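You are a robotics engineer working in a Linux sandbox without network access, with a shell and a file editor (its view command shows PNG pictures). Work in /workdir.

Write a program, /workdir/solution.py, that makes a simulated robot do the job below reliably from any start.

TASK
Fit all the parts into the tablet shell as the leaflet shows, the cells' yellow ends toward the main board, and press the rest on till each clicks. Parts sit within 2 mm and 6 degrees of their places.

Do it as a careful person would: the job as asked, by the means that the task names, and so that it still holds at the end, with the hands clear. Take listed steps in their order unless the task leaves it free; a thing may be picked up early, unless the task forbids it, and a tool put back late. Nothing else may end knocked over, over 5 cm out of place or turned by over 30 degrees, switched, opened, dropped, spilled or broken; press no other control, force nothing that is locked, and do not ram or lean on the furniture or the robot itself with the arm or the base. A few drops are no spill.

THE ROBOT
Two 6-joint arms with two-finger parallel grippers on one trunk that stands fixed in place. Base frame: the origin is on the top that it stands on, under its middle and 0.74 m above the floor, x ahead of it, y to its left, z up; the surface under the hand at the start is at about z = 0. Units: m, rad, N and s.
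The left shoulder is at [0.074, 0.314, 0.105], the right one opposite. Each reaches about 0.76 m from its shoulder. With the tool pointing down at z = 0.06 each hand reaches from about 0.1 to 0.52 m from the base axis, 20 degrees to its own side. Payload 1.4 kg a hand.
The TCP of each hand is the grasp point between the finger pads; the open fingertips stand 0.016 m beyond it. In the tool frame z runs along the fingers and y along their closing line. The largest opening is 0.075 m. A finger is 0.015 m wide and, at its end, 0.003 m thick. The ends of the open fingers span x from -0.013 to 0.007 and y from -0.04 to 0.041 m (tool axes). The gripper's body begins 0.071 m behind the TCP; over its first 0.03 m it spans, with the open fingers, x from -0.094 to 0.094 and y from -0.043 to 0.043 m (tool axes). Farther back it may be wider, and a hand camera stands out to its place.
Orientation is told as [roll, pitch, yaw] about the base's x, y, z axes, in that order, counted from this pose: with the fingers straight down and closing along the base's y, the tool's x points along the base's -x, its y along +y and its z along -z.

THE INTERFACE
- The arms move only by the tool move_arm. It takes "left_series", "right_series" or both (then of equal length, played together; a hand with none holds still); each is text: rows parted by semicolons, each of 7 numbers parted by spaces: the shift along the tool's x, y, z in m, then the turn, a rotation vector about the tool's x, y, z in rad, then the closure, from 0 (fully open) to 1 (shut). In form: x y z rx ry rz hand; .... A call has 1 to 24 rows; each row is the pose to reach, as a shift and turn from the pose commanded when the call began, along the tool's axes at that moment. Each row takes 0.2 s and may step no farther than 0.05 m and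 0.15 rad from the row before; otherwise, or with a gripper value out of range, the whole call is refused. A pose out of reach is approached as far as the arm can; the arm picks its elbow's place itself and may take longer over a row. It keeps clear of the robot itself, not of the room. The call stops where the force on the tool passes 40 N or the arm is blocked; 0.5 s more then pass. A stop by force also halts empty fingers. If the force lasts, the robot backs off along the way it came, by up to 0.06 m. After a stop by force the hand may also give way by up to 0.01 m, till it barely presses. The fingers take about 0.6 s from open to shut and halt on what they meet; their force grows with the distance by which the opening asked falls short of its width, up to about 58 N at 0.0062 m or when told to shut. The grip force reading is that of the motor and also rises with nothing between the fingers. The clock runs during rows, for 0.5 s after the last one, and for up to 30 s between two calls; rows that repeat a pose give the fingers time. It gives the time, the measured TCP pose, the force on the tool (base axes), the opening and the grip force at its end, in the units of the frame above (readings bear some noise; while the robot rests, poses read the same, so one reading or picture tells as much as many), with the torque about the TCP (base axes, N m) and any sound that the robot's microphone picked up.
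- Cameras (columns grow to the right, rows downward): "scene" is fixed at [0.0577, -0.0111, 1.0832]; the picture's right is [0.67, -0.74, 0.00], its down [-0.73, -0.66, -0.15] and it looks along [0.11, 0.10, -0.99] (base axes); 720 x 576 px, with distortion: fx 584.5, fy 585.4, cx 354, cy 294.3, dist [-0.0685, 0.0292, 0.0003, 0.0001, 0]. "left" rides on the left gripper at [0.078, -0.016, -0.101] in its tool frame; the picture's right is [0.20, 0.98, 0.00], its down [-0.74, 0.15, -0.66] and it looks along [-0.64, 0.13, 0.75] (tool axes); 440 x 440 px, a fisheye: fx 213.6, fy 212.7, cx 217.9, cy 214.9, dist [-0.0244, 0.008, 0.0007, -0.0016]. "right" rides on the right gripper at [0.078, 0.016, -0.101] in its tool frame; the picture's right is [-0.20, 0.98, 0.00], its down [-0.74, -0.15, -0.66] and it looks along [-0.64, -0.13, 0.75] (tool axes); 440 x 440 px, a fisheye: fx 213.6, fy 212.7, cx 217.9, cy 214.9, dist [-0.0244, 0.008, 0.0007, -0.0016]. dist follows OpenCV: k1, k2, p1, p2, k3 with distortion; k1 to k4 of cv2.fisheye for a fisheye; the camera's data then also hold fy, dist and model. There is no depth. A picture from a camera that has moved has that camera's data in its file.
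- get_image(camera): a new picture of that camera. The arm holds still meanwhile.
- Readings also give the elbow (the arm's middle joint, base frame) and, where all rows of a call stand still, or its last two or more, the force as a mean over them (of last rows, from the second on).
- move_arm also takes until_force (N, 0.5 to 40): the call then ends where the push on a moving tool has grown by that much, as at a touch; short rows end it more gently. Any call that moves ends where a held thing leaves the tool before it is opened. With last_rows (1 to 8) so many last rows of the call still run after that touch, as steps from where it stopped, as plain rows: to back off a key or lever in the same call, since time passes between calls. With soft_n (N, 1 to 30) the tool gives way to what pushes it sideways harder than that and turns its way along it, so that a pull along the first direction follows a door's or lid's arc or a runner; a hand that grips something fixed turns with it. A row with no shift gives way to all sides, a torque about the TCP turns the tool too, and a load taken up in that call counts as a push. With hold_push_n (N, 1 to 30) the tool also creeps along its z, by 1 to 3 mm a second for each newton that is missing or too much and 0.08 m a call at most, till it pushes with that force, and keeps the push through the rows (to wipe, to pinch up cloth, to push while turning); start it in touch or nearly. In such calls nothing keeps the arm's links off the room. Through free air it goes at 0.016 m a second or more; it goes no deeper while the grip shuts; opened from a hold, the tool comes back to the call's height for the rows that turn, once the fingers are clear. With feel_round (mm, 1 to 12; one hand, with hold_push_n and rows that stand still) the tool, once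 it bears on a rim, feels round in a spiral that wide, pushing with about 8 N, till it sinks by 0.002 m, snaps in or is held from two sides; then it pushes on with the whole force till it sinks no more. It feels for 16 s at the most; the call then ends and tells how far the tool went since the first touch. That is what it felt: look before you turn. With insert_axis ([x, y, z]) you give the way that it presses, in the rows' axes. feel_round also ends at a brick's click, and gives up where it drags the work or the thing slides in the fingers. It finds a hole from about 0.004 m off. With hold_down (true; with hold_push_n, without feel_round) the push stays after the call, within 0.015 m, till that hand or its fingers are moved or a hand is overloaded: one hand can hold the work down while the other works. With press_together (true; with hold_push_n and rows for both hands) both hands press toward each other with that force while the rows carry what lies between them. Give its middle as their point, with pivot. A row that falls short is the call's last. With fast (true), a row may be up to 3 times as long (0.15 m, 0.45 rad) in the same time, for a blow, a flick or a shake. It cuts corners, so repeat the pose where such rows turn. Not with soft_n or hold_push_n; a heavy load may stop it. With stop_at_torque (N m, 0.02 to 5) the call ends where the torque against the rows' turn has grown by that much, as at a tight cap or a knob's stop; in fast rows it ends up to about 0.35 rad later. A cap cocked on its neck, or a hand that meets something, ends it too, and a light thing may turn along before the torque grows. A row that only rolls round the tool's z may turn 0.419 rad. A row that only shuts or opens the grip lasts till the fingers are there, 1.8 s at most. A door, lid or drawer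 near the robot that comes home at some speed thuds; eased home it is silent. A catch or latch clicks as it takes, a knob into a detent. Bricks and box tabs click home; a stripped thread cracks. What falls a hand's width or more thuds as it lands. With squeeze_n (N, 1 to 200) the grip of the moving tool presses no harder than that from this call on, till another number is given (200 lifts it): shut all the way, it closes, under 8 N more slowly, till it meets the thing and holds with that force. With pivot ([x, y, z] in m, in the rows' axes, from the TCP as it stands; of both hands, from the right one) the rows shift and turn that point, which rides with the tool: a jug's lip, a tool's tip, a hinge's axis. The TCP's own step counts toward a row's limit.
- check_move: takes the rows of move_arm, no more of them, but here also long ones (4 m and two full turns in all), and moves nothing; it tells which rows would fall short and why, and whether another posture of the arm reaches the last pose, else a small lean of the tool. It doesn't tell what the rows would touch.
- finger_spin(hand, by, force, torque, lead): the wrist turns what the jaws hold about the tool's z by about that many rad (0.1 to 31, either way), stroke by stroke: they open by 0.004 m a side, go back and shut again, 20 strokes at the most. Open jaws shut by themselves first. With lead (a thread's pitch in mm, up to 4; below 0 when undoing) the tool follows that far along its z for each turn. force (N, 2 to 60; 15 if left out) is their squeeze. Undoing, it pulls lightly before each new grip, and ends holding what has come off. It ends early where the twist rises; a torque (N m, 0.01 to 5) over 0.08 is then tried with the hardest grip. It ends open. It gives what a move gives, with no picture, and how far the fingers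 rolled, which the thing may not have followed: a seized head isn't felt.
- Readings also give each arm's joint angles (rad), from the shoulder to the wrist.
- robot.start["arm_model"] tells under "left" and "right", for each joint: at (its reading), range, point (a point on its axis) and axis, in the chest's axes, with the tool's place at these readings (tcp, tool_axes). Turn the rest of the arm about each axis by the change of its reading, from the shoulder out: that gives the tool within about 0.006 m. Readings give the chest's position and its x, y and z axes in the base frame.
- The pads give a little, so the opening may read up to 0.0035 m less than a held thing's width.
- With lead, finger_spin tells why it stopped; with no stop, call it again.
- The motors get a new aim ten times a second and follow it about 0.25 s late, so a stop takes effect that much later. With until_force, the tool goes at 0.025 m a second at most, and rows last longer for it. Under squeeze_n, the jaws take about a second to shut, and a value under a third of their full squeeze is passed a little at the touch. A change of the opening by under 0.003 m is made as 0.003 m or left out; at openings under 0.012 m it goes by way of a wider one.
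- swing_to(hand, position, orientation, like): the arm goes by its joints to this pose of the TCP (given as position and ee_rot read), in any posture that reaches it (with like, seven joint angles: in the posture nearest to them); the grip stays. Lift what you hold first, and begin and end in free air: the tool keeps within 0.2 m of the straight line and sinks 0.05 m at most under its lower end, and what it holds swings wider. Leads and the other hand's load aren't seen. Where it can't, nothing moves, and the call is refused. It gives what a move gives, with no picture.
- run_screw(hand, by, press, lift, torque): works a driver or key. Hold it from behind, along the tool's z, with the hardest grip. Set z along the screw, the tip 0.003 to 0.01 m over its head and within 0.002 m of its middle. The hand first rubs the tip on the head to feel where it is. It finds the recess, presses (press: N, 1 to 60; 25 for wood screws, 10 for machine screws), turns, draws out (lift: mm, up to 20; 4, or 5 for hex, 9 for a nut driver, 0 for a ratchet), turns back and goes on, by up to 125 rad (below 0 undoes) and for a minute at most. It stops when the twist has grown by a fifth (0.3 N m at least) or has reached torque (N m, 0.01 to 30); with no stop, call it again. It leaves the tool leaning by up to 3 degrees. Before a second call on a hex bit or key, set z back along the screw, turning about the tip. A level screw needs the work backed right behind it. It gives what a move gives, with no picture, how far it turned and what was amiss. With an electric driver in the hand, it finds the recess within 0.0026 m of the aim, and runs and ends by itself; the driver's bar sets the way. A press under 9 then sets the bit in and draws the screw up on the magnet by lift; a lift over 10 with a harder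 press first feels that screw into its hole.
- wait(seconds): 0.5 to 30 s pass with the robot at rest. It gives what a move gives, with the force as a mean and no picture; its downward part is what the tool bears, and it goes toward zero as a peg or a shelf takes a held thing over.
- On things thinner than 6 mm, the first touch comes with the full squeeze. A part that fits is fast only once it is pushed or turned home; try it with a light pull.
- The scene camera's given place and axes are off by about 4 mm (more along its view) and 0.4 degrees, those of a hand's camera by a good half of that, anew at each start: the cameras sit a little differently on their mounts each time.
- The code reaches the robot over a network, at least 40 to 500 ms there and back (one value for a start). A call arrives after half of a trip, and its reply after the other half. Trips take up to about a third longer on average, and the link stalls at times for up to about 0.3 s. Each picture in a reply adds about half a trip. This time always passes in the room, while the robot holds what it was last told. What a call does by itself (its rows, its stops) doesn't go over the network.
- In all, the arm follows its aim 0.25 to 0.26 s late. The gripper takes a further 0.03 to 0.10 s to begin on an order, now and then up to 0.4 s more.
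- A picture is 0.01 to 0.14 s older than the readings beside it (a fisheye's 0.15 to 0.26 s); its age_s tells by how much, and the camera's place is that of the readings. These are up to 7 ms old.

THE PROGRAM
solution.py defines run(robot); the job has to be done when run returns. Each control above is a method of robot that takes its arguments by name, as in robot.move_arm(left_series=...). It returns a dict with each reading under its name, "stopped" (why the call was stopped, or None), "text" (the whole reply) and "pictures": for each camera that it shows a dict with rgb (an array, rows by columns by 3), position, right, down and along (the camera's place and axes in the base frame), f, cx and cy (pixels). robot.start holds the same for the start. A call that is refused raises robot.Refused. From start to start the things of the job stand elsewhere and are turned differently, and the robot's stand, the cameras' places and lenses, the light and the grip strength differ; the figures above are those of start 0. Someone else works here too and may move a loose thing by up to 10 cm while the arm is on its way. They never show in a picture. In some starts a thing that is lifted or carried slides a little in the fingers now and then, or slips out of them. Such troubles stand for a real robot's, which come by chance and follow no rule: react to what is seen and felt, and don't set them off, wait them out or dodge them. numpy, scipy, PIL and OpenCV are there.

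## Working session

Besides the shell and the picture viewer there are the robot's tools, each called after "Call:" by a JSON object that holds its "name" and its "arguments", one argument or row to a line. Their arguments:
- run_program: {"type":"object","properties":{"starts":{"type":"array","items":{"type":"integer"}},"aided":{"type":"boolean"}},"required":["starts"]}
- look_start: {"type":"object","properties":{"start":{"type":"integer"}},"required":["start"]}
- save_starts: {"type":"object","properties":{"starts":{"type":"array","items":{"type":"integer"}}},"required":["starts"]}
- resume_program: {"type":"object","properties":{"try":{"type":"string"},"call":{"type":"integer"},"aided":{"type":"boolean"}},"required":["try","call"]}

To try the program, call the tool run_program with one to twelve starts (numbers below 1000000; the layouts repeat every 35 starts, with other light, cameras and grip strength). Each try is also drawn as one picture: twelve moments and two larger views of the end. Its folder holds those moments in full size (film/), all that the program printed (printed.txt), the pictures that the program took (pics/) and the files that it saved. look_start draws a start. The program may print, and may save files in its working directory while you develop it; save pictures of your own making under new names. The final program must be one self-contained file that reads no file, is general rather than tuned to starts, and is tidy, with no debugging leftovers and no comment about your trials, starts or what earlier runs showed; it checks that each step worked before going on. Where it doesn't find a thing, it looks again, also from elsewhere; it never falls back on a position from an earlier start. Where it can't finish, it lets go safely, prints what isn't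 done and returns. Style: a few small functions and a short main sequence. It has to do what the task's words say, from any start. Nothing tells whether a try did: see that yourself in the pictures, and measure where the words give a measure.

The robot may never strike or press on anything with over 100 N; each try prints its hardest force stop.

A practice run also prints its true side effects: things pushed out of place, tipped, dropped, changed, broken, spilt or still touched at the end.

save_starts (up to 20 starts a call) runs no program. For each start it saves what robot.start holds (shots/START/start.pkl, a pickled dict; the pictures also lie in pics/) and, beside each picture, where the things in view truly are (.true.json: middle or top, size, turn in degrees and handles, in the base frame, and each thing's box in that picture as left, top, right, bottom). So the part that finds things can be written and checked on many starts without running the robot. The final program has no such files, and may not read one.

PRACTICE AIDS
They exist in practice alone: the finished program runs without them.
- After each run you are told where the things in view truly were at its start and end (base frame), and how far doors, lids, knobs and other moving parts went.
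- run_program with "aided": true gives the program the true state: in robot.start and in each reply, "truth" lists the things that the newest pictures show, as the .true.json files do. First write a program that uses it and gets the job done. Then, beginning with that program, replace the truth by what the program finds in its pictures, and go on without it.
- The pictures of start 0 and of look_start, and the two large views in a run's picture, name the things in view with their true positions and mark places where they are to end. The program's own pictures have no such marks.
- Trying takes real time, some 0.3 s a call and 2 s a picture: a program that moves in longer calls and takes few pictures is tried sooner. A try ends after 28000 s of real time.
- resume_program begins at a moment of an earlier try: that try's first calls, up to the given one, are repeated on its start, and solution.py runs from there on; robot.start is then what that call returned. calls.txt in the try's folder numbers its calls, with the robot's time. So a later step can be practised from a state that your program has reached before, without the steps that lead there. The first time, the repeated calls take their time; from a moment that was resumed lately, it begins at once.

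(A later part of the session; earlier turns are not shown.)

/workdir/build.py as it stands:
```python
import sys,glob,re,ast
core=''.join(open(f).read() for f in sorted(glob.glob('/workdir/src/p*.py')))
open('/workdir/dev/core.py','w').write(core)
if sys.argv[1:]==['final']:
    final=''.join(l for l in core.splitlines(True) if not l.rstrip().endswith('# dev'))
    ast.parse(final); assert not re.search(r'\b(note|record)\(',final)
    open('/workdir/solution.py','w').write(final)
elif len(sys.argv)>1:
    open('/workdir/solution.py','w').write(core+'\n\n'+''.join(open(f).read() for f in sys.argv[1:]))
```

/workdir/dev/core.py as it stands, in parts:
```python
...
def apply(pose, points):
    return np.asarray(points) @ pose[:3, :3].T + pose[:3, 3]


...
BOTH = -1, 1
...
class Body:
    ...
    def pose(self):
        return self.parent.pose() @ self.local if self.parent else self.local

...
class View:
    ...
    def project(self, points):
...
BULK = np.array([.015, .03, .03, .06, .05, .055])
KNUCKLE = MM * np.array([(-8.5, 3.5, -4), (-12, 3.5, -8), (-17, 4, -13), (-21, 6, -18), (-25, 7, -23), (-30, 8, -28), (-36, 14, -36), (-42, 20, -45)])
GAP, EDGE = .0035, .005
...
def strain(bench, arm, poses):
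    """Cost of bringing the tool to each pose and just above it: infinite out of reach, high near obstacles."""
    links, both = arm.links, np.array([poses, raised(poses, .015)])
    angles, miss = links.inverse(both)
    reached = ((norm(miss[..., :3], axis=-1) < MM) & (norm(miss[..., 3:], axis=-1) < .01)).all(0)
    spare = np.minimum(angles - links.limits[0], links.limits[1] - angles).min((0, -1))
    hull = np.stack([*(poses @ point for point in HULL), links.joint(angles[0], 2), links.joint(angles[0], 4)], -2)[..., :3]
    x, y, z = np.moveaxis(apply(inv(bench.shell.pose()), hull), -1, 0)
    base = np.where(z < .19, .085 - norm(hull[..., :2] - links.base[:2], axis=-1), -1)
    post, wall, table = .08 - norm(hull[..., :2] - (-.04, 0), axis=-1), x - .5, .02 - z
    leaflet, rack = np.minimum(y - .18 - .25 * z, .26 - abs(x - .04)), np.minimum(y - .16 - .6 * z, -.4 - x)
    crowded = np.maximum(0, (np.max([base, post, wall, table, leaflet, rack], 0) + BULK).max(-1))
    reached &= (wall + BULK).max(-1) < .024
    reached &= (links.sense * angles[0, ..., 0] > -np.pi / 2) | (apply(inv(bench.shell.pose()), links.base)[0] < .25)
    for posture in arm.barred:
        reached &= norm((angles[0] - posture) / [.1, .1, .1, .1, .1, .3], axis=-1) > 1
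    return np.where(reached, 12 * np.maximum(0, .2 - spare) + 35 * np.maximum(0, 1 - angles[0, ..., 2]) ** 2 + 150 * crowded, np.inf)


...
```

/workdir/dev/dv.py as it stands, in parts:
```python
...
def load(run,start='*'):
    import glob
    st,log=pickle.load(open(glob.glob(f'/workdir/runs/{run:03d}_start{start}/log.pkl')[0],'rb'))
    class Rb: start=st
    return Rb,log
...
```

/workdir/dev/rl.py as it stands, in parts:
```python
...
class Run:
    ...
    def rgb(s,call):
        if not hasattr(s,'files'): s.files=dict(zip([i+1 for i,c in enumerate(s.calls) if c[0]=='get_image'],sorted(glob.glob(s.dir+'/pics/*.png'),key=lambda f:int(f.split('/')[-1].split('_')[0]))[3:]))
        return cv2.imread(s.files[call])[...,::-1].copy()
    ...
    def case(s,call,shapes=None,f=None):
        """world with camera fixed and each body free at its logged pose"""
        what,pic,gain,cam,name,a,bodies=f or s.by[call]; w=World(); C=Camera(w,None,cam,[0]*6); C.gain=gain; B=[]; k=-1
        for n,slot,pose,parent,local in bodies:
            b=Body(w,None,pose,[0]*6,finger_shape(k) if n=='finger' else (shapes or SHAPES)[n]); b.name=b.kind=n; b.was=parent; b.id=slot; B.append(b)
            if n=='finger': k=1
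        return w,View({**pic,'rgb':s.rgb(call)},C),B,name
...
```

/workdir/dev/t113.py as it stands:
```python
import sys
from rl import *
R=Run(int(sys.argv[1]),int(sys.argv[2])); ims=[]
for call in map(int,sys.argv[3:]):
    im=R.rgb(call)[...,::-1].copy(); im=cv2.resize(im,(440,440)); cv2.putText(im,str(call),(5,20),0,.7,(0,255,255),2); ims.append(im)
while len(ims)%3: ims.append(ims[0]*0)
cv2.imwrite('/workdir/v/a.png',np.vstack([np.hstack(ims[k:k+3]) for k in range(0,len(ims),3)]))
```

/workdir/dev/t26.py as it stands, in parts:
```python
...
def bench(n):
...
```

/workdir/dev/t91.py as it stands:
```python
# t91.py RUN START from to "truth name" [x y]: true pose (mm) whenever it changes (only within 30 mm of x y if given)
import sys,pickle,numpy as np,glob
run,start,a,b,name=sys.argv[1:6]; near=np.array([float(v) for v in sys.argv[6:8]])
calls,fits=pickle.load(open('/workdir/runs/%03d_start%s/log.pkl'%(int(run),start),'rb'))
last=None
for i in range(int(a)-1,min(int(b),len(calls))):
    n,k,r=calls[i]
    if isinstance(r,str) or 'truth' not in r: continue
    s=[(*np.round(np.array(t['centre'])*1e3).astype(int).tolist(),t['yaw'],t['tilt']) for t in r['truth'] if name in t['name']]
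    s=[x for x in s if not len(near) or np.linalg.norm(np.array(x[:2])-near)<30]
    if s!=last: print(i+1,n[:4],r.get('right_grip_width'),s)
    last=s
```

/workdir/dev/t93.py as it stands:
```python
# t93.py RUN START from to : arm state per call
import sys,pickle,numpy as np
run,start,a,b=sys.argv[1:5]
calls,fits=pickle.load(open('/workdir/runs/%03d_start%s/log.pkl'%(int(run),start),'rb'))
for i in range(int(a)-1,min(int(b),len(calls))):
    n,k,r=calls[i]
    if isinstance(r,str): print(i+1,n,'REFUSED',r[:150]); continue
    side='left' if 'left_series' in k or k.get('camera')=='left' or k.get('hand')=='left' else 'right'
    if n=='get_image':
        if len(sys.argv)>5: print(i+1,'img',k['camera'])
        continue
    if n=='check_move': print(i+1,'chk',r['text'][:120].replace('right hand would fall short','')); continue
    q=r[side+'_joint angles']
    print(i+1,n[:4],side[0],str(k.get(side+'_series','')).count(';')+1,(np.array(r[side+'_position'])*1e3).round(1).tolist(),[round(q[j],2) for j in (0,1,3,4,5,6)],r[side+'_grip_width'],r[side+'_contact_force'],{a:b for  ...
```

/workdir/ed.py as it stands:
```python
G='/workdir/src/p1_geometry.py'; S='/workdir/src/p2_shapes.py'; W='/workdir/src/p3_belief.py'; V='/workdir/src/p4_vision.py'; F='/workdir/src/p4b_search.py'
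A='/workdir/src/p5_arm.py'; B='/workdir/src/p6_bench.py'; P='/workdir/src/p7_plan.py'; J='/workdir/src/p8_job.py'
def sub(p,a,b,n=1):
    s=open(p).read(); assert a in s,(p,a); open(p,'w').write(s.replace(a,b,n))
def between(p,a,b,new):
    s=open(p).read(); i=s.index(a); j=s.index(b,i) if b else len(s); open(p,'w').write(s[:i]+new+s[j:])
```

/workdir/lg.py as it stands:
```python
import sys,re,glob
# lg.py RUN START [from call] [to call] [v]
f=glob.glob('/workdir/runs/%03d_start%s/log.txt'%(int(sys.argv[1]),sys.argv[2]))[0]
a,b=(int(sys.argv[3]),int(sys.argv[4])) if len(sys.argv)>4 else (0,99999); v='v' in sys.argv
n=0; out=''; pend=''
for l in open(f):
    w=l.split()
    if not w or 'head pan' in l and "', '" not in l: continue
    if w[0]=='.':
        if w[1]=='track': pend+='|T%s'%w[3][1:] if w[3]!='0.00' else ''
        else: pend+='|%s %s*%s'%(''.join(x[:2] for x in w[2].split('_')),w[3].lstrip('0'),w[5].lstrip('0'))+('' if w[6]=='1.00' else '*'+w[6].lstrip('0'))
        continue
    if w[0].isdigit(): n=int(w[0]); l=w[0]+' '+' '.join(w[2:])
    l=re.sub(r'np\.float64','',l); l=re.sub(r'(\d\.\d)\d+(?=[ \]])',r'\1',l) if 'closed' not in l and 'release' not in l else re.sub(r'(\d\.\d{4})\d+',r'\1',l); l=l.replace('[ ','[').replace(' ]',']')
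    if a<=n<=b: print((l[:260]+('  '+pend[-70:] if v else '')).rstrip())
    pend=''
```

```bash
cd /workdir && python3 lg.py 045 325 383 470 | cut -c1-130 | grep -v miss; cd dev;  python3 t91.py 45 325 383 470 "speaker box" 0.32 0.09 | cut -c1-200 | head -40; cd ..;  python3 lg.py 045 331 127 230 | cut -c1-170 | grep -v miss
```

```text
383 DONE speaker [-0.0 0.2 0.0 -0.5 0.0 0.4]
383 PART speaker 0
383 plan 2.1 left lean 0.0 (1, 0, np.False_) False [99. 48. 18.]
393 closed 0.0195 [-0.31 -0.92 -1.51 -4.44 1.79 7.82] plan z 1.0 [-0.6 -0.1 2.]
394 clasp [-0.0 0.5 1.1 5.6 -6.6 -0.9]
397 in hand [-0.08 0.55 1.09 5.9 -5.63 -2.28] release 0.0033 0.83
403 drop [0.4 -0.1 3.3 -1.1 -2.5 -0.4]
406 lies [-0.0 0.7 1.0 -11.8 1.9 4.3]
410 laid [0.0 0.7 1.0 -7.2 1.7 0.6]
416 press (0, 0) 13 [-0.2 0.7 8.] []
417 press (0, 0) 22 [0.5 0.7 18.4] []
418 press (0, 0) 30 [-1.6 3.9 26.3] []
419 press (0, 0) 30 [-3.2 5.1 28.3] []
424 centre [0.1 1.1 0.] left (0, 0, np.False_) False
438 squeezed 33.9 -0.3 [-0.2 0.0 -0.0 0.3 0.4 -2.9]
442 centred [0.3 -0.0 1.7 -6.8 7.5 -3.8]
447 laid [0.3 -0.0 1.7 -11.6 -0.0 -8.2]
451 press (0, 0) 13 [0.2 -1.2 10.4] []
452 press (0, 0) 22 [-1.5 0.1 18.1] []
453 press (0, 0) 30 [-3.6 1.9 25.5] []
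454 press (0, 0) 30 [-4.4 2. 29.2] []
462 laid [0.4 0.1 1.4 -19.6 -9.9 -11.1]
466 press (0, 0) 13 [0.3 -0.6 10.9] []
467 press (0, 0) 22 [-2. -0.3 17.8] []
468 press (0, 0) 30 [-3.9 1.8 25.7] []
469 press (0, 0) 30 [-4.1 3.1 28.5] []
383 get_ None []
127 DONE cell [0.0 -0.0 0.0 0.0 0.2 -2.9]
127 PART cell 0
127 plan 6.3 left lean -0.1 (0, 0, np.False_) False [-60. -139.9 0.]
134 shifted [-4.8 -9.4 -0.1 -63.0 -32.9 -12.7]
134 plan 5.7 left lean 0.1 (1, 2, np.False_) False [-60. -139.9 0.]
136 ! check_move ["left hand would fall short: row 14 (row 14: the arm would meet the robot's body; short by 0.0 m and 0.0 rad; another posture of the arm reaches the las
136 plan 5.9 left lean 0.0 (3, 2, np.False_) False [-60. -139.9 0.]
140 plan 5.4 left lean 0.0 (0, 0, np.False_) True [-60. -139.9 0.]
156 late [0. -0.0 -0.0 0.0 -0.0 0.0]
159 lies [-340.8 151.0 -15.6 22.9 -62.8 1797.5]
159 PART cell 1
159 plan 6.0 left lean 0.0 (2, 0, np.False_) False [-60. -139.9 0.]
179 late [0. -0.0 -0.0 0.0 -0.0 0.0]
182 lies [-340.5 152.1 -13.7 -2.9 -43.0 1798.4]
182 PART cell 2
182 plan 6.7 left lean 0.2 (1, 2, np.True_) False [-60. -139.9 0.]
184 ! check_move ["left hand would fall short: row 10, 11, 12, 13, 14 (row 10: the arm would meet the robot's body; short by 0.0 m and 0.0 rad; another posture of the arm
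184 plan 6.8 left lean 0.0 (3, 2, np.False_) False [-60. -139.9 0.]
186 ! check_move ["left hand would fall short: row 13, 14 (row 13: the arm would meet the robot's body; short by 0.0 m and 0.0 rad; another posture of the arm reaches the
186 plan 7.0 left lean -0.1 (4, 0, np.False_) False [-60. -139.9 0.]
192 late [-0. -0.0 -0.0 0.0 -0. -0.0]
195 late [0.0 -0.0 -0.0 -0.0 0.0 0.]
199 lies [-340.3 152.4 -13.5 5.4 -50.9 1800.6]
199 PART cell 3
199 plan 7.0 left lean 0.0 (1, 2, np.False_) False [-60. -139.9 0.]
219 closed 0.0542 [-0.55 0.15 -0.23 -0.16 4.66 4.73] plan z 0.3 [1.1 0.8 0.5]
220 clasp [0.0 -0.2 0.1 0.8 -2.2 -1.3]
222 ! move_arm ['stopped in row 6 (left hand): the held thing left the tool; the commanded pose is now the measured one']
223 drop False
226 settled [4.6 -2.0]
226 found cell score 0.7 [443.2 146.4 0.4] 24.181334363330187
226 lies [-314.0 136.2 -16.8 4.4 -6.7 1985.2]
226 PART cell 4
226 plan 5.2 left lean 0.0 (1, 2, np.False_) False [-60. -139.9 0.]
```

```bash
cd /workdir && python3 lg.py 045 325 470 502 | cut -c1-130 | grep -v miss; cd dev; cat t91.py; python3 - <<'E'
from rl import *
R=Run(45,325)
last=None
for i in range(400,500):
    c=R.calls[i-1]
    if isinstance(c[2],dict) and c[2].get('truth'):
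        t=[x for x in c[2]['truth'] if x.get('name','').startswith('speaker')]
        if i==400: print(t[:1])
        break
E
python3 t93.py 45 331 150 198 | cut -c1-170 | head -50
```

```text
474 centre [0.5 0.2 0.] left (1, 0, np.False_) False
482 squeezed 21.8 0.3 [0.4 1.1 2.4 -5.5 7.2 1.0]
486 centred [0.2 0.5 1.2 -24.7 -6.4 1.2]
490 laid [0.2 0.5 1.3 -12.5 -7.5 -1.0]
494 press (0, 0) 13 [1.3 -0.5 10.8] []
495 press (0, 0) 22 [-0.3 0.9 18.8] []
496 press (0, 0) 30 [-2.1 3.4 26.] ['snap']
500 DONE speaker [0.1 0.2 0.0 -0.3 0. -1.5]
500 PART long can 0
500 plan 5.5 left lean -0.3 (0, 0, np.False_) False [-24. 54. 21.9]
# t91.py RUN START from to "truth name" [x y]: true pose (mm) whenever it changes (only within 30 mm of x y if given)
import sys,pickle,numpy as np,glob
run,start,a,b,name=sys.argv[1:6]; near=np.array([float(v) for v in sys.argv[6:8]])
calls,fits=pickle.load(open('/workdir/runs/%03d_start%s/log.pkl'%(int(run),start),'rb'))
last=None
for i in range(int(a)-1,min(int(b),len(calls))):
    n,k,r=calls[i]
    if isinstance(r,str) or 'truth' not in r: continue
    s=[(*np.round(np.array(t['centre'])*1e3).astype(int).tolist(),t['yaw'],t['tilt']) for t in r['truth'] if name in t['name']]
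    s=[x for x in s if not len(near) or np.linalg.norm(np.array(x[:2])-near)<30]
    if s!=last: print(i+1,n[:4],r.get('right_grip_width'),s)
    last=s
[{'name': 'speaker box', 'centre': [0.363, -0.01, 0.031], 'size': [0.02, 0.034, 0.006], 'yaw': -90.0, 'tilt': 1, 'foot_top_z': [0.027, 0.034]}]
150 move l 2 [453.6, 167.0, 35.5] [0.26, 0.71, 1.22, 1.17, 1.52, 0.45] 0.075 [1.1, -1.2, 4.1]  
152 move l 2 [452.8, 167.3, 34.3] [0.26, 0.71, 1.22, 1.16, 1.52, 0.45] 0.075 [1.7, -1.8, 6.0]  
154 move l 2 [452.5, 167.8, 33.6] [0.26, 0.71, 1.22, 1.16, 1.52, 0.45] 0.075 [-0.6, -0.4, 6.5]  
156 move l 2 [452.3, 167.8, 32.9] [0.26, 0.71, 1.23, 1.16, 1.52, 0.45] 0.075 [0.8, -1.5, 10.3]  
157 move l 3 [452.3, 167.9, 32.8] [0.26, 0.71, 1.23, 1.16, 1.52, 0.45] 0.075 [0.6, -0.9, 10.3]  
158 swin l 1 [451.4, 167.3, 34.6] [0.26, 0.71, 1.22, 1.17, 1.52, 0.45] 0.075 [-1.1, 0.1, 0.0]  
159 move l 2 [453.6, 167.4, 43.7] [0.26, 0.72, 1.16, 1.22, 1.52, 0.45] 0.075 [-3.8, 0.5, -1.2]  
160 chk every row is in reach
161 chk every row is in reach
162 move l 1 [440.0, 166.6, 58.1] [0.27, 0.66, 1.21, 1.24, 1.52, 0.46] 0.075 [2.1, -0.7, 0.8]  
164 move l 2 [439.9, 166.4, 58.1] [0.27, 0.66, 1.21, 1.24, 1.52, 0.46] 0.075 [2.0, -1.0, 0.3] {'squeeze_n': 18} 
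165 move l 2 [443.0, 163.0, 24.4] [0.28, 0.68, 1.31, 1.11, 1.53, 0.46] 0.075 [-1.9, 1.1, 0.1]  
167 move l 2 [440.7, 164.0, 26.5] [0.28, 0.68, 1.3, 1.12, 1.52, 0.46] 0.075 [0.1, -0.8, -0.1]  
169 move l 2 [441.3, 164.6, 28.7] [0.27, 0.67, 1.31, 1.12, 1.52, 0.46] 0.075 [3.1, -1.0, -0.1]  
171 move l 2 [440.2, 164.6, 20.4] [0.27, 0.67, 1.34, 1.08, 1.52, 0.46] 0.075 [0.6, -0.2, 2.3]  
173 move l 2 [439.9, 165.3, 19.7] [0.27, 0.68, 1.33, 1.09, 1.52, 0.46] 0.075 [-1.1, -1.0, 3.5]  
175 move l 2 [440.0, 165.1, 20.2] [0.27, 0.68, 1.33, 1.09, 1.52, 0.46] 0.075 [-0.1, -1.8, 3.3]  
177 move l 2 [438.9, 164.9, 18.7] [0.27, 0.68, 1.34, 1.09, 1.52, 0.47] 0.075 [0.1, -0.8, 6.0]  
179 move l 2 [438.9, 165.3, 19.1] [0.27, 0.68, 1.34, 1.09, 1.52, 0.46] 0.075 [-1.6, -1.2, 3.2]  
180 move l 3 [438.9, 165.3, 19.1] [0.27, 0.68, 1.34, 1.09, 1.52, 0.46] 0.075 [-0.9, 0.2, 2.1]  
181 swin l 1 [437.3, 164.8, 19.6] [0.27, 0.68, 1.34, 1.1, 1.52, 0.46] 0.075 [0.8, 0.0, 0.2]  
182 move l 2 [442.1, 166.3, 46.3] [0.27, 0.66, 1.26, 1.18, 1.53, 0.46] 0.075 [-0.7, -0.9, -1.6]  
183 chk every row is in reach
184 chk left hand would fall short: row 10, 11, 12, 13, 14 (row 10: the arm would meet the robot's body; short by 0.014 m and 0.
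185 chk every row is in reach
186 chk left hand would fall short: row 13, 14 (row 13: the arm would meet the robot's body; short by 0.004 m and 0.0 rad; anoth
187 chk every row is in reach
188 chk every row is in reach
189 move l 1 [470.9, 169.7, 64.8] [0.26, 0.65, 1.19, 1.15, 1.57, 0.45] 0.075 [-2.0, 1.3, -0.6]  
191 move l 2 [472.1, 169.4, 66.4] [0.26, 0.65, 1.18, 1.15, 1.57, 0.45] 0.075 [-1.0, -0.5, -0.5] {'squeeze_n': 18} 
192 move l 2 [472.5, 168.0, 57.2] [0.27, 0.62, 1.27, 1.05, 1.58, 0.45] 0.075 [0.3, -1.3, 16.3]  
193 move l 3 [472.4, 168.1, 56.9] [0.27, 0.62, 1.28, 1.05, 1.58, 0.45] 0.075 [0.1, -1.1, 14.8]  
194 swin l 1 [472.3, 167.2, 59.6] [0.27, 0.61, 1.27, 1.06, 1.58, 0.45] 0.075 [1.0, -0.7, 3.9]  
195 move l 2 [471.1, 168.0, 57.3] [0.27, 0.64, 1.23, 1.1, 1.58, 0.45] 0.075 [-2.1, 0.4, 4.2]  
196 move l 3 [471.5, 168.6, 57.5] [0.27, 0.64, 1.23, 1.1, 1.58, 0.45] 0.075 [-0.9, 0.8, 3.5]  
197 swin l 1 [472.0, 168.8, 58.8] [0.27, 0.64, 1.22, 1.1, 1.58, 0.45] 0.075 [-0.8, 0.2, 1.6]  
198 move l 3 [471.2, 169.2, 104.5] [0.27, 0.64, 1.05, 1.28, 1.58, 0.45] 0.075 [-2.9, 0.5, -1.2]  
```

```bash
cd /workdir/dev; python3 t91.py 45 325 400 500 "speaker box" 363 -10 | cut -c1-200 | head -40;  python3 t91.py 45 331 130 226 "cell" 450 160 | cut -c1-200 | head -20; grep -h -A0 "" /dev/null; python3 - <<'E'
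from rl import *
R=Run(45,331)
for i in (156,179,192,195): print(i,[l for l in R.calls[i-1][2]['text'].split('\n') if not l.startswith(('left_','right_','chest','t:'))])
E
rm -f ../v/a.png; python3 t113.py 45 331 134 155 178 190 220 226
```

```text
400 move 0.0008 [(363, -10, 31, -90.0, 1)]
402 move 0.0008 [(362, -9, 24, -90.0, 1)]
404 move 0.0008 [(363, -9, 22, -90.0, 0)]
417 move 0.0008 [(363, -9, 21, -90.0, 0)]
420 move 0.0008 [(363, -9, 22, -90.0, 0)]
453 move 0.0008 [(363, -9, 21, -90.0, 0)]
455 move 0.0008 [(363, -9, 22, -90.0, 0)]
467 move 0.0008 [(363, -9, 21, -90.0, 0)]
470 move 0.0008 [(363, -9, 22, -90.0, 0)]
495 move 0.0008 [(363, -9, 21, -90.0, 0)]
130 move 0.075 [(453, 169, 2, 13.0, 0)]
221 move 0.075 [(452, 168, 27, 13.0, 4)]
222 move 0.075 [(437, 144, 2, 24.0, 0)]
156 ["left joints allow a turn about the tool's z of: [2.618, -1.571]"]
179 ["left joints allow a turn about the tool's z of: [2.618, -1.571]"]
192 ["left joints allow a turn about the tool's z of: [2.618, -1.571]"]
195 ["left joints allow a turn about the tool's z of: [2.618, -1.571]"]
```

View /workdir/v/a.png

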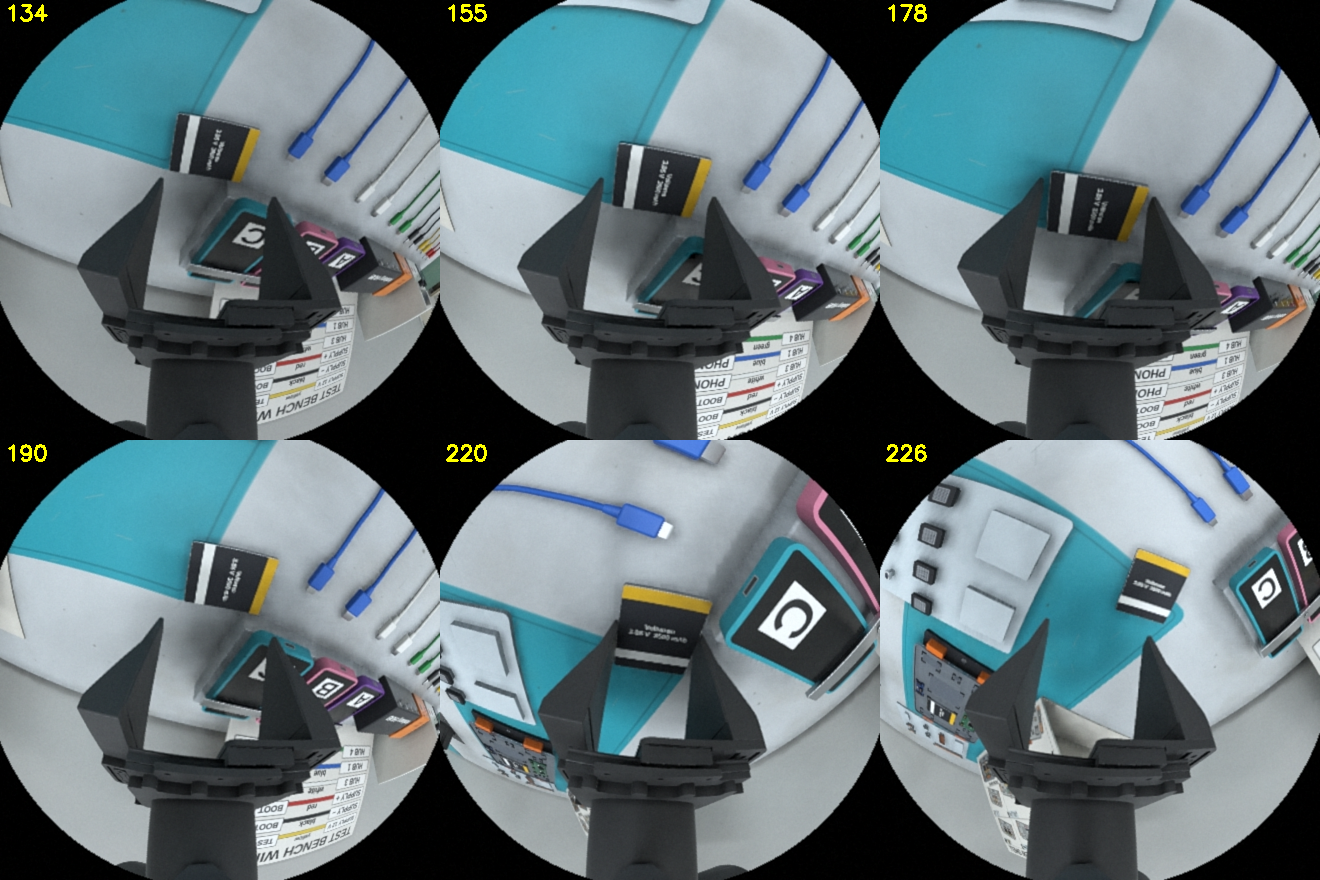

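```bash
cd /workdir/dev; python3 - <<'E'
from rl import *
import glob
seen={}
for d in sorted(glob.glob('/workdir/runs/04[45]_start*')):
    st=int(d.split('start')[1]); R=Run(int(d.split('/')[3][:3]),st)
    ends=[t for c in R.calls if isinstance(c[2],dict) for t in c[2].get('truth') or [] if t['name']=='charging board'][-1]['centre']
    sx,sy=ends[0]+.067,ends[1]
    for c in R.calls:
        if isinstance(c[2],dict):
            for t in c[2].get('truth') or []:
                n=t['name']
                if not any(k in n for k in ('cell','board','ribbon','speaker','camera','motor','can','spreader')):
                    p=t.get('centre') or t.get('top')
                    seen.setdefault(n,set()).add((round(sy-p[1],2),round(p[0]-sx,2),round(p[2],2),str(t.get('size')),round(t.get('yaw',0)+90),t.get('tilt')))
for n in seen: print(n,sorted(seen[n])[:4])
E
```

```text
leaflet [(-0.24, 0.3, 0.13, '[0.42, 0.193, 0.265]', 1, 0), (-0.04, 0.27, 0.13, '[0.42, 0.193, 0.265]', 1, 0), (0.01, 0.28, 0.13, '[0.42, 0.193, 0.265]', -2, 0), (0.06, 0.29, 0.13, '[0.42, 0.193, 0.265]', -3, 0)]
blue test lead [(-0.66, 0.0, 0.0, 'None', 90, None), (-0.47, -0.02, 0.0, 'None', 90, None)]
blue plug [(-0.69, 0.13, 0.01, '[0.017, 0.009, 0.034]', 0, 90), (-0.64, 0.13, 0.0, '[0.013, 0.008, 0.03]', 0, 90)]
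white test lead [(-0.59, -0.02, 0.0, 'None', 90, None)]
```

```bash
cd /workdir; ls runs/045_start331/film | head -20; python3 - <<'E'
import cv2,glob,pickle
calls,_=pickle.load(open('/workdir/runs/045_start331/log.pkl','rb'))
print([calls[i][2].get('t') for i in (149,155,191)])
fs=sorted(glob.glob('/workdir/runs/045_start331/film/*'))
im=cv2.imread(fs[2]); print(im.shape); cv2.imwrite('/workdir/v/a.png',im)
E
```

```text
00_0s.png
01_35s.png
02_73s.png
03_123s.png
04_176s.png
05_246s.png
06_341s.png
07_467s.png
08_606s.png
09_748s.png
10_878s.png
11_974s.png
[222.3, 227.4, 258.4]
(400, 640, 3)
```

```bash
cd /workdir/dev; cat > t114.py <<'E'
from rl import *
R=Run(45,331); ims=[]
shell=[b for f in R.fits for b in f[6] if b[0]=='shell']
for call in (190,226):
    f=[f for f in R.fits if f[1].get('call')==call][0]
    w,v,B,name=R.case(call,f=f)
    S=[b[2] for g in R.fits if g[1].get('call',0)<=call for b in g[6] if b[0]=='shell'][-1]
    im=cv2.resize(R.rgb(call)[...,::-1],None,fx=1.6,fy=1.6,interpolation=cv2.INTER_CUBIC)
    for x in np.arange(-.6,-.29,.05):
        for y in np.arange(.1,.41,.05):
            p=v.project(apply(inv(v.camera.pose())@S,np.array([[x,y,0]])))[0]*1.6
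            cv2.circle(im,tuple(p.astype(int).tolist()),2,(0,0,255),-1); cv2.putText(im,'%d,%d'%(round(-x*100),round(y*100)),tuple(p.astype(int).tolist()),0,.33,(0,255,255),1)
    ims.append(im); print(call,apply(inv(S),v.camera.pose()[:3,3]))
cv2.imwrite('/workdir/v/a.png',np.hstack(ims))
E
rm ../v/a.png; python3 t114.py
```

```text
190 [-0.35  0.06  0.16]
226 [-0.38  0.04  0.19]
```

View /workdir/v/a.png

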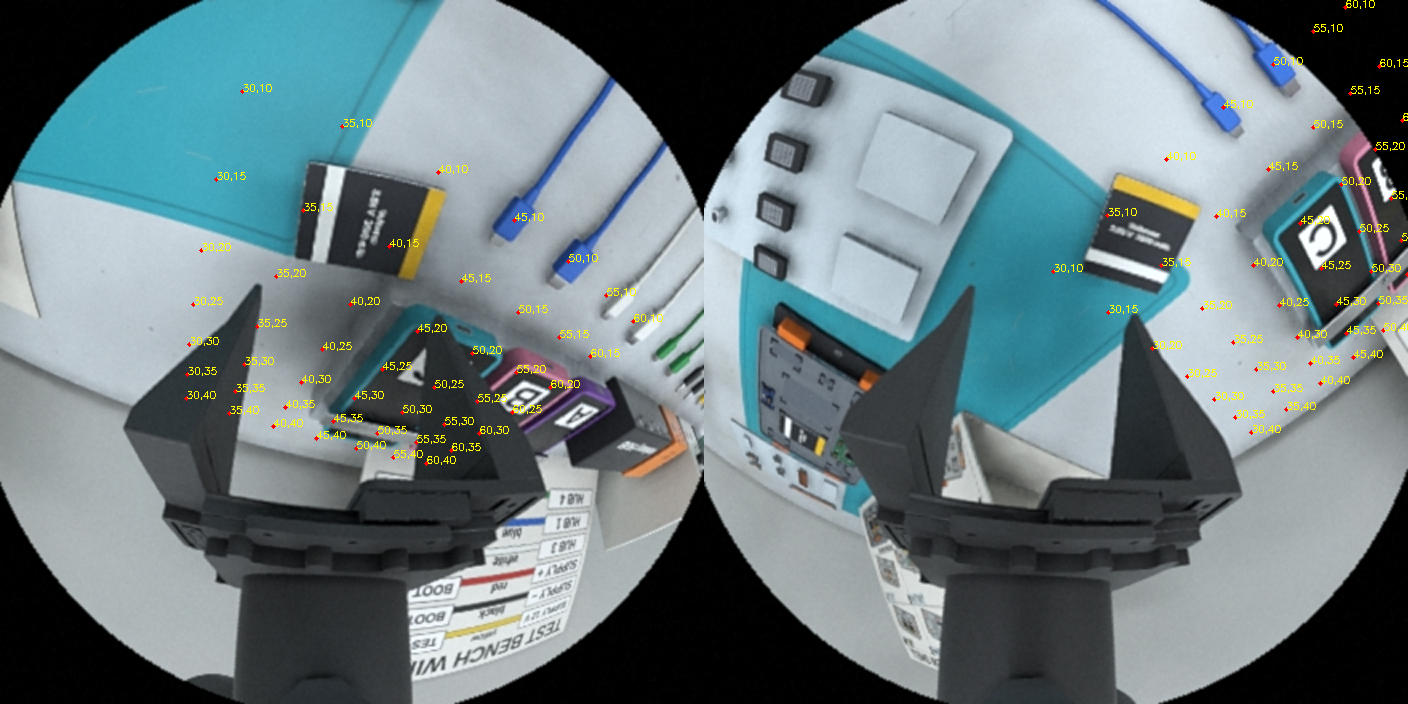

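```bash
cd /workdir; python3 - <<'E'
import cv2,glob,pickle,numpy as np
calls,_=pickle.load(open('/workdir/runs/045_start331/log.pkl','rb'))
for i in (136,184,186): print(calls[i-1][2]['text'][:420])
print(calls[191][2]['text'][:900])
fs=sorted(glob.glob('/workdir/runs/045_start331/film/*'))
cv2.imwrite('/workdir/v/a.png',np.hstack([cv2.imread(fs[k]) for k in (5,7)]))
E
```

```text
left hand would fall short: row 14 (row 14: the arm would meet the robot's body; short by 0.009 m and 0.0 rad; another posture of the arm reaches the last pose)
left hand would fall short: row 10, 11, 12, 13, 14 (row 10: the arm would meet the robot's body; short by 0.014 m and 0.0 rad; another posture of the arm reaches the last pose)
left hand would fall short: row 13, 14 (row 13: the arm would meet the robot's body; short by 0.004 m and 0.0 rad; another posture of the arm reaches the last pose)
t: 258.4
left_position: [0.4725, 0.168, 0.0572]
left_ee_rot: [-0.082, -0.182, 0.19]
left_contact_force: [0.3, -1.3, 16.3]
left_wrist_torque: [0.58, 0.1, 0.07]
left_grip_width: 0.075
left_grasp_force: 0.1
left_joint angles: [0.267, 0.616, 0.0, 1.274, 1.052, 1.576, 0.45]
left_elbow: [0.226, 0.2541, 0.3201]
right_position: [0.4371, -0.3004, 0.4994]
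right_ee_rot: [-0.046, -1.506, 0.049]
right_contact_force: [0.3, 0.3, 1.0]
right_wrist_torque: [0.03, 0.05, 0.01]
right_grip_width: 0.075
right_grasp_force: 0.2
right_joint angles: [-0.005, -0.159, 0.0, 1.098, 0.698, 1.562, -0.003]
right_elbow: [0.0381, -0.2999, 0.3658]
left joints allow a turn about the tool's z of: [2.618, -1.571]
chest position: [-0.0001, -0.0001, 0.105]
chest axes: [[1.0, 0.0, 0.0002], [0.0, 1.0, 0.0001], [-0.0002, -0.0001, 1.0]]
```

View /workdir/v/a.png

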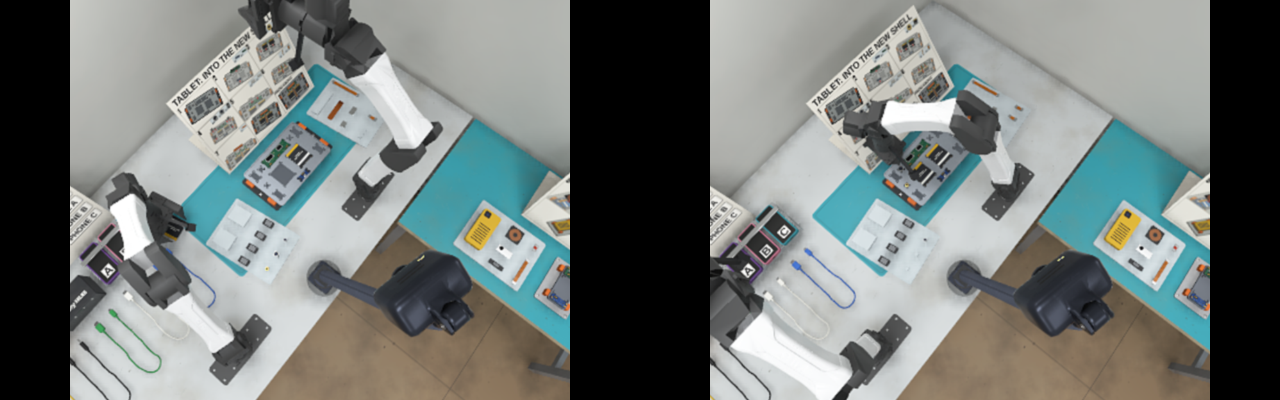

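```bash
cd /workdir && cat > /tmp/e.py <<'E'
from ed import *
sub(P,'''    reached &= (wall + BULK).max(-1) < .024
''','''    x, y, z, _ = np.moveaxis(inv(bench.shell.pose()) @ poses @ SPREAD, -2, 0)
    crowded = crowded + .03 * ((x < -.405) & (y > .125) & (z < .055)).any(-1)
    reached &= (wall + BULK).max(-1) < .024
''')
sub(P,'''KNUCKLE =''','''SPREAD = np.transpose([(0, .045 * side, 0, 1) for side in BOTH])
KNUCKLE =''')
E
PYTHONPATH=. python3 /tmp/e.py; python3 build.py exp/main.py; cd dev; timeout 500 python3 t26.py "[16,12]" | tail -12 | cut -c1-250
```

```text
16 6s mabo:R4h0s/0.2 chbo:R3s/0.1 ce:L5/0.3 ce:L6/0.1>R2 mo:R2 laca:R2 smca:R2 sp:R2 sp:R2 sp:R2 sp:R2 loca:R2 shca:R2 lori:R2 shri:R2 shri:R2 sp:R3
12 5s mabo:L2h6s chbo:L2s ce:L5 ce:L4 mo:L2 laca:L2 smca:L2 sp:L2 sp:L2 sp:L2 sp:L2 loca:R6/0.3 shca:L3/0.1 lori:R2/0.1 shri:R2/0.1 shri:L8/0.5 sp:R4/0.2
```

Call:
{"name": "run_program", "arguments": {
  "starts": [333,334,335,336,337,338],
  "aided": true
}}

```text
start 333: the program ran to its end; ended at 714 s after 664 calls; force stops 0; side effects: none; picture: runs/046_start333/film.png
truly, at the start (base frame, m): battery cell middle [0.441, -0.304, 0.002], turned 142.0 degrees; battery cell middle [0.189, -0.27, 0.002], turned 158.0 degrees; main board middle [0.151, -0.41, 0.002], turned 148.0 degrees; short ribbon middle [0.214, -0.597, 0.013], turned -100.0 degrees; short ribbon middle [0.207, -0.64, 0.013], turned -100.0 degrees; speaker box middle [0.17, -0.011, 0.015], turned -61.0 degrees; speaker box middle [0.191, -0.05, 0.015], turned -61.0 degrees; speaker box middle [0.212, -0.088, 0.015], turned -61.0 degrees; speaker box middle [0.234, -0.127, 0.015], turned -61.0 degrees; large camera middle [0.14, -0.103, 0.015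], turned -61.0 degrees; small camera middle [0.165, -0.147, 0.015], turned -61.0 degrees; vibration motor middle [0.116, -0.059, 0.014], turned -61.0 degrees; charging board middle [0.225, -0.532, 0.014], turned 80.0 degrees; long ribbon middle [0.339, -0.667, 0.013], turned -100.0 degrees; long shield can middle [0.283, -0.595, 0.013], turned -100.0 degrees; short shield can middle [0.294, -0.536, 0.013], turned -100.0 degrees
truly, at the end (base frame, m): battery cell middle [0.301, -0.35, 0.02], turned -90.0 degrees; battery cell middle [0.301, -0.27, 0.02], turned -90.0 degrees; main board middle [0.363, -0.31, 0.021], turned -90.0 degrees; short ribbon middle [0.34, -0.35, 0.024], turned -92.0 degrees; short ribbon middle [0.34, -0.27, 0.024], turned -90.0 degrees; speaker box middle [0.363, -0.409, 0.021], turned -90.0 degrees; speaker box middle [0.267, -0.409, 0.021], turned -90.0 degrees; speaker box middle [0.363, -0.211, 0.021], turned -90.0 degrees; speaker box middle [0.267, -0.211, 0.021], turned -90.0 degrees; large camera middle [0.365, -0.24, 0.021], turned -90.0 degrees; small camera middle [0.365, -0.38, 0.02], turned -90.0 degrees; vibration motor middle [0.315, -0.211, 0.02], turned -89.0 degrees; charging board middle [0.248, -0.31, 0.02], turned -90.0 degrees; long ribbon middle [0.302, -0.31, 0.024], turned -90.0 degrees; copper heat spreader middle [0.369, -0.307, 0.024], turned -90.0 degrees

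start 334: the program ran to its end; ended at 918 s after 772 calls; force stops 0; side effects: none; picture: runs/046_start334/film.png
truly, at the start (base frame, m): battery cell middle [0.471, -0.074, 0.002], turned 162.0 degrees; battery cell middle [0.125, -0.099, 0.006], turned -179.0 degrees; main board middle [0.106, -0.46, 0.002], turned -72.0 degrees; short ribbon middle [0.255, -0.687, 0.013], turned -114.0 degrees; short ribbon middle [0.237, -0.727, 0.013], turned -114.0 degrees; speaker box middle [0.206, -0.082, 0.015], turned -56.0 degrees; speaker box middle [0.231, -0.119, 0.015], turned -56.0 degrees; speaker box middle [0.256, -0.155, 0.015], turned -56.0 degrees; speaker box middle [0.281, -0.191, 0.015], turned -56.0 degrees; large camera middle [0.186, -0.176, 0.015], turned -56.0 degrees; small camera middle [0.214, -0.218, 0.015], turned -56.0 degrees; vibration motor middle [0.159, -0.136, 0.014], turned -55.0 degrees; charging board middle [0.282, -0.627, 0.014], turned 66.0 degrees; long ribbon middle [0.358, -0.786, 0.013], turned -114.0 degrees; long shield can middle [0.322, -0.703, 0.013], turned -114.0 degrees; short shield can middle [0.347, -0.648, 0.013], turned -114.0 degrees
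truly, at the end (base frame, m): battery cell middle [0.301, -0.45, 0.02], turned -90.0 degrees; battery cell middle [0.301, -0.37, 0.02], turned -90.0 degrees; main board middle [0.363, -0.41, 0.021], turned -90.0 degrees; short ribbon middle [0.34, -0.37, 0.024], turned -90.0 degrees; short ribbon middle [0.34, -0.45, 0.024], turned -90.0 degrees; speaker box middle [0.363, -0.509, 0.021], turned -90.0 degrees; speaker box middle [0.267, -0.311, 0.021], turned -90.0 degrees; speaker box middle [0.267, -0.509, 0.021], turned -90.0 degrees; speaker box middle [0.363, -0.311, 0.021], turned -90.0 degrees; large camera middle [0.365, -0.34, 0.021], turned -90.0 degrees; small camera middle [0.365, -0.48, 0.02], turned -90.0 degrees; vibration motor middle [0.315, -0.311, 0.02], turned -74.0 degrees; charging board middle [0.248, -0.41, 0.02], turned -91.0 degrees; long ribbon middle [0.302, -0.41, 0.024], turned -90.0 degrees; copper heat spreader middle [0.369, -0.407, 0.024], turned -88.0 degrees

start 335: the program ran to its end; ended at 712 s after 678 calls; force stops 0; side effects: none; picture: runs/046_start335/film.png
truly, at the start (base frame, m): battery cell middle [0.295, 0.054, 0.006], turned -24.0 degrees; battery cell middle [0.206, -0.317, 0.006], turned -127.0 degrees; main board middle [0.181, -0.833, 0.002], turned -25.0 degrees; short ribbon middle [0.142, -0.663, 0.013], turned -94.0 degrees; short ribbon middle [0.139, -0.707, 0.013], turned -94.0 degrees; speaker box middle [0.319, -0.096, 0.015], turned -92.0 degrees; speaker box middle [0.318, -0.14, 0.015], turned -92.0 degrees; speaker box middle [0.316, -0.184, 0.015], turned -92.0 degrees; speaker box middle [0.315, -0.228, 0.015], turned -92.0 degrees; large camera middle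 [0.247, -0.16, 0.015], turned -92.0 degrees; small camera middle [0.245, -0.21, 0.015], turned -92.0 degrees; vibration motor middle [0.249, -0.11, 0.014], turned -92.0 degrees; charging board middle [0.147, -0.598, 0.014], turned 86.0 degrees; long ribbon middle [0.273, -0.721, 0.013], turned -94.0 degrees; long shield can middle [0.211, -0.655, 0.013], turned -94.0 degrees; short shield can middle [0.215, -0.596, 0.013], turned -94.0 degrees
truly, at the end (base frame, m): battery cell middle [0.301, -0.37, 0.02], turned -90.0 degrees; battery cell middle [0.301, -0.45, 0.02], turned -90.0 degrees; main board middle [0.363, -0.41, 0.021], turned -90.0 degrees; short ribbon middle [0.34, -0.37, 0.024], turned -90.0 degrees; short ribbon middle [0.34, -0.45, 0.024], turned -91.0 degrees; speaker box middle [0.267, -0.311, 0.021], turned -90.0 degrees; speaker box middle [0.363, -0.311, 0.021], turned -91.0 degrees; speaker box middle [0.267, -0.509, 0.021], turned -91.0 degrees; speaker box middle [0.363, -0.509, 0.021], turned -90.0 degrees; large camera middle [0.365, -0.34, 0.021], turned -90.0 degrees; small camera middle [0.365, -0.48, 0.02], turned -90.0 degrees; vibration motor middle [0.315, -0.311, 0.02], turned -90.0 degrees; charging board middle [0.248, -0.41, 0.02], turned -90.0 degrees; long ribbon middle [0.302, -0.41, 0.024], turned -90.0 degrees; copper heat spreader middle [0.369, -0.407, 0.024], turned -90.0 degrees

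start 336: the program ran to its end; ended at 1190 s after 804 calls; force stops 0; side effects: none; picture: runs/046_start336/film.png
truly, at the start (base frame, m): battery cell middle [0.115, 0.059, 0.002], turned 11.0 degrees; battery cell middle [0.392, 0.266, 0.01], turned 165.0 degrees; main board middle [0.302, -0.389, 0.015], turned -75.0 degrees; short ribbon middle [0.21, -0.396, 0.013], turned -115.0 degrees; short ribbon middle [0.191, -0.436, 0.013], turned -115.0 degrees; speaker box middle [0.299, 0.239, 0.015], turned -87.0 degrees; speaker box middle [0.301, 0.195, 0.015], turned -87.0 degrees; speaker box middle [0.303, 0.151, 0.015], turned -87.0 degrees; speaker box middle [0.305, 0.107, 0.015], turned -87.0 degrees; large camera middle [0.232, 0.17, 0.015], turned -87.0 degrees; small camera middle [0.235, 0.12, 0.015], turned -87.0 degrees; vibration motor middle [0.229, 0.22, 0.014], turned -87.0 degrees; charging board middle [0.238, -0.336, 0.014], turned 65.0 degrees; long ribbon middle [0.311, -0.497, 0.013], turned -115.0 degrees; long shield can middle [0.277, -0.414, 0.013], turned -115.0 degrees; short shield can middle [0.303, -0.359, 0.013], turned -115.0 degrees
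truly, at the end (base frame, m): battery cell middle [0.301, -0.15, 0.02], turned -90.0 degrees; battery cell middle [0.301, -0.07, 0.02], turned -90.0 degrees; main board middle [0.363, -0.11, 0.021], turned -90.0 degrees; short ribbon middle [0.34, -0.15, 0.024], turned -87.0 degrees; short ribbon middle [0.34, -0.07, 0.024], turned -89.0 degrees; speaker box middle [0.363, -0.209, 0.021], turned -90.0 degrees; speaker box middle [0.267, -0.209, 0.021], turned -90.0 degrees; speaker box middle [0.363, -0.011, 0.021], turned -90.0 degrees; speaker box middle [0.267, -0.011, 0.021], turned -90.0 degrees; large camera middle [0.365, -0.04, 0.021], turned -90.0 degrees; small camera middle [0.365, -0.18, 0.02], turned -89.0 degrees; vibration motor middle [0.315, -0.011, 0.02], turned -89.0 degrees; charging board middle [0.248, -0.11, 0.02], turned -90.0 degrees; long ribbon middle [0.302, -0.11, 0.024], turned -90.0 degrees; copper heat spreader middle [0.369, -0.107, 0.024], turned -90.0 degrees

start 337: the program ran to its end; ended at 762 s after 680 calls; force stops 0; side effects: none; picture: runs/046_start337/film.png
truly, at the start (base frame, m): battery cell middle [0.407, 0.432, 0.011], turned -151.0 degrees; battery cell middle [0.433, 0.187, 0.002], turned 36.0 degrees; main board middle [0.151, -0.117, 0.004], turned 178.0 degrees; short ribbon middle [0.235, -0.2, 0.013], turned -90.0 degrees; short ribbon middle [0.236, -0.244, 0.013], turned -90.0 degrees; speaker box middle [0.33, 0.421, 0.015], turned -96.0 degrees; speaker box middle [0.325, 0.377, 0.015], turned -96.0 degrees; speaker box middle [0.32, 0.333, 0.015], turned -96.0 degrees; speaker box middle [0.315, 0.29, 0.015], turned -96.0 degrees; large camera middle [0.253, 0.363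, 0.015], turned -96.0 degrees; small camera middle [0.248, 0.313, 0.015], turned -96.0 degrees; vibration motor middle [0.259, 0.413, 0.014], turned -96.0 degrees; charging board middle [0.235, -0.134, 0.014], turned 90.0 degrees; long ribbon middle [0.371, -0.247, 0.013], turned -90.0 degrees; long shield can middle [0.303, -0.186, 0.013], turned -90.0 degrees; short shield can middle [0.303, -0.126, 0.013], turned -90.0 degrees
truly, at the end (base frame, m): battery cell middle [0.301, 0.13, 0.02], turned -90.0 degrees; battery cell middle [0.301, 0.05, 0.02], turned -90.0 degrees; main board middle [0.363, 0.09, 0.021], turned -90.0 degrees; short ribbon middle [0.34, 0.13, 0.024], turned -93.0 degrees; short ribbon middle [0.341, 0.05, 0.024], turned -92.0 degrees; speaker box middle [0.363, -0.009, 0.021], turned -89.0 degrees; speaker box middle [0.267, -0.009, 0.021], turned -90.0 degrees; speaker box middle [0.363, 0.189, 0.021], turned -90.0 degrees; speaker box middle [0.267, 0.189, 0.021], turned -90.0 degrees; large camera middle [0.365, 0.16, 0.021], turned -90.0 degrees; small camera middle [0.365, 0.02, 0.02], turned -90.0 degrees; charging board middle [0.248, 0.09, 0.02], turned -90.0 degrees; long ribbon middle [0.302, 0.09, 0.024], turned -90.0 degrees; long shield can middle [0.369, 0.114, 0.023], turned -90.0 degrees; short shield can middle [0.369, 0.068, 0.023], turned -90.0 degrees; copper heat spreader middle [0.369, 0.093, 0.024], turned -90.0 degrees

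start 338: the program ran to its end; ended at 2071 s after 1314 calls; force stops 0; side effects: none; picture: runs/046_start338/film.png
truly, at the start (base frame, m): battery cell middle [0.427, 0.201, 0.006], turned -137.0 degrees; battery cell middle [0.442, 0.065, 0.002], turned 81.0 degrees; main board middle [0.163, -0.128, 0.007], turned 83.0 degrees; short ribbon middle [0.195, -0.18, 0.013], turned -88.0 degrees; short ribbon middle [0.196, -0.224, 0.013], turned -88.0 degrees; speaker box middle [0.312, 0.451, 0.015], turned -81.0 degrees; speaker box middle [0.319, 0.408, 0.015], turned -81.0 degrees; speaker box middle [0.326, 0.364, 0.015], turned -81.0 degrees; speaker box middle [0.333, 0.321, 0.015], turned -81.0 degrees; large camera middle [0.254, 0.375, 0.015], turned -81.0 degrees; small camera middle [0.262, 0.326, 0.015], turned -81.0 degrees; vibration motor middle [0.246, 0.424, 0.014], turned -81.0 degrees; charging board middle [0.192, -0.115, 0.014], turned 92.0 degrees; long ribbon middle [0.331, -0.224, 0.013], turned -88.0 degrees; long shield can middle [0.262, -0.165, 0.013], turned -88.0 degrees; short shield can middle [0.26, -0.105, 0.013], turned -88.0 degrees
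truly, at the end (base frame, m): battery cell middle [0.301, 0.13, 0.02], turned -90.0 degrees; battery cell middle [0.301, 0.05, 0.02], turned -90.0 degrees; main board middle [0.363, 0.09, 0.021], turned -90.0 degrees; short ribbon middle [0.34, 0.13, 0.024], turned -91.0 degrees; short ribbon middle [0.341, 0.05, 0.024], turned -91.0 degrees; speaker box middle [0.363, -0.009, 0.021], turned -90.0 degrees; speaker box middle [0.267, -0.009, 0.021], turned -90.0 degrees; speaker box middle [0.363, 0.189, 0.021], turned -90.0 degrees; speaker box middle [0.267, 0.189, 0.021], turned -90.0 degrees; large camera middle [0.365, 0.16, 0.021], turned -90.0 degrees; small camera middle [0.365, 0.02, 0.02], turned -90.0 degrees; vibration motor middle [0.315, 0.189, 0.02], turned -90.0 degrees; charging board middle [0.248, 0.09, 0.02], turned -90.0 degrees; long ribbon middle [0.302, 0.09, 0.024], turned -90.0 degrees; long shield can middle [0.369, 0.114, 0.023], turned -89.0 degrees; short shield can middle [0.369, 0.068, 0.023], turned -89.0 degrees
Stopped, as the spreader is not found. Not fitted: spreader
```

```bash
cd /workdir; python3 ls.py 046 | cut -c1-400; for s in runs/046_*; do grep -c DONE $s/log.txt; done | xargs
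```

```text
333 | 89:ce R3~ | 622:sp R2 cdP+ END664
334 | 15:mabo R2 R3 | 27:mabo R3 f | 72:chbo R5 cdppppppppsppppP+ | 166:ce R4 R2 cd+ | 197:ce R5 c !left LOST | 253:mo R1 c !left LOSTspP+ | 619:lori R8 cdP+ | 736:sp R4 cdP+ END772
335 | 15:mabo R9 cdpP+ | 127:ce R4~ | 632:sp R2 cdP+ END678
336 | 398:sp L4 cd | 457:sp L5 cd | 518:loca R2 R2 cdP+ | 566:shca R2 cdsP+ | 725:sp R2 cds | 767:sp R3 cdP+ END804
337 | 139:ce L3~ | 392:sp L2 cdspP+ | 635:sp R5 c~dpP+ END680
338 | ~ f | 124:ce L3 ct !left LOST | 538:shca L2 cdsP+ | 708:shri L5~ | 726:shri L5 | 758:shri L5 !chk !chk !chk f | 862:shri L30 f | 939:shri L4 | 996:sp L4 c !left !reach | 1018:sp L5 b~ f | 1045:sp L19 c | 1070:sp L19 c | 1088:sp L19 c | 1106:sp L19 c | 1124:sp L20 c | 1148:sp L20 c | 1171:sp R20 c | 1192:sp L21 !chk !chk END1314
17 17 17 17 17 16
```

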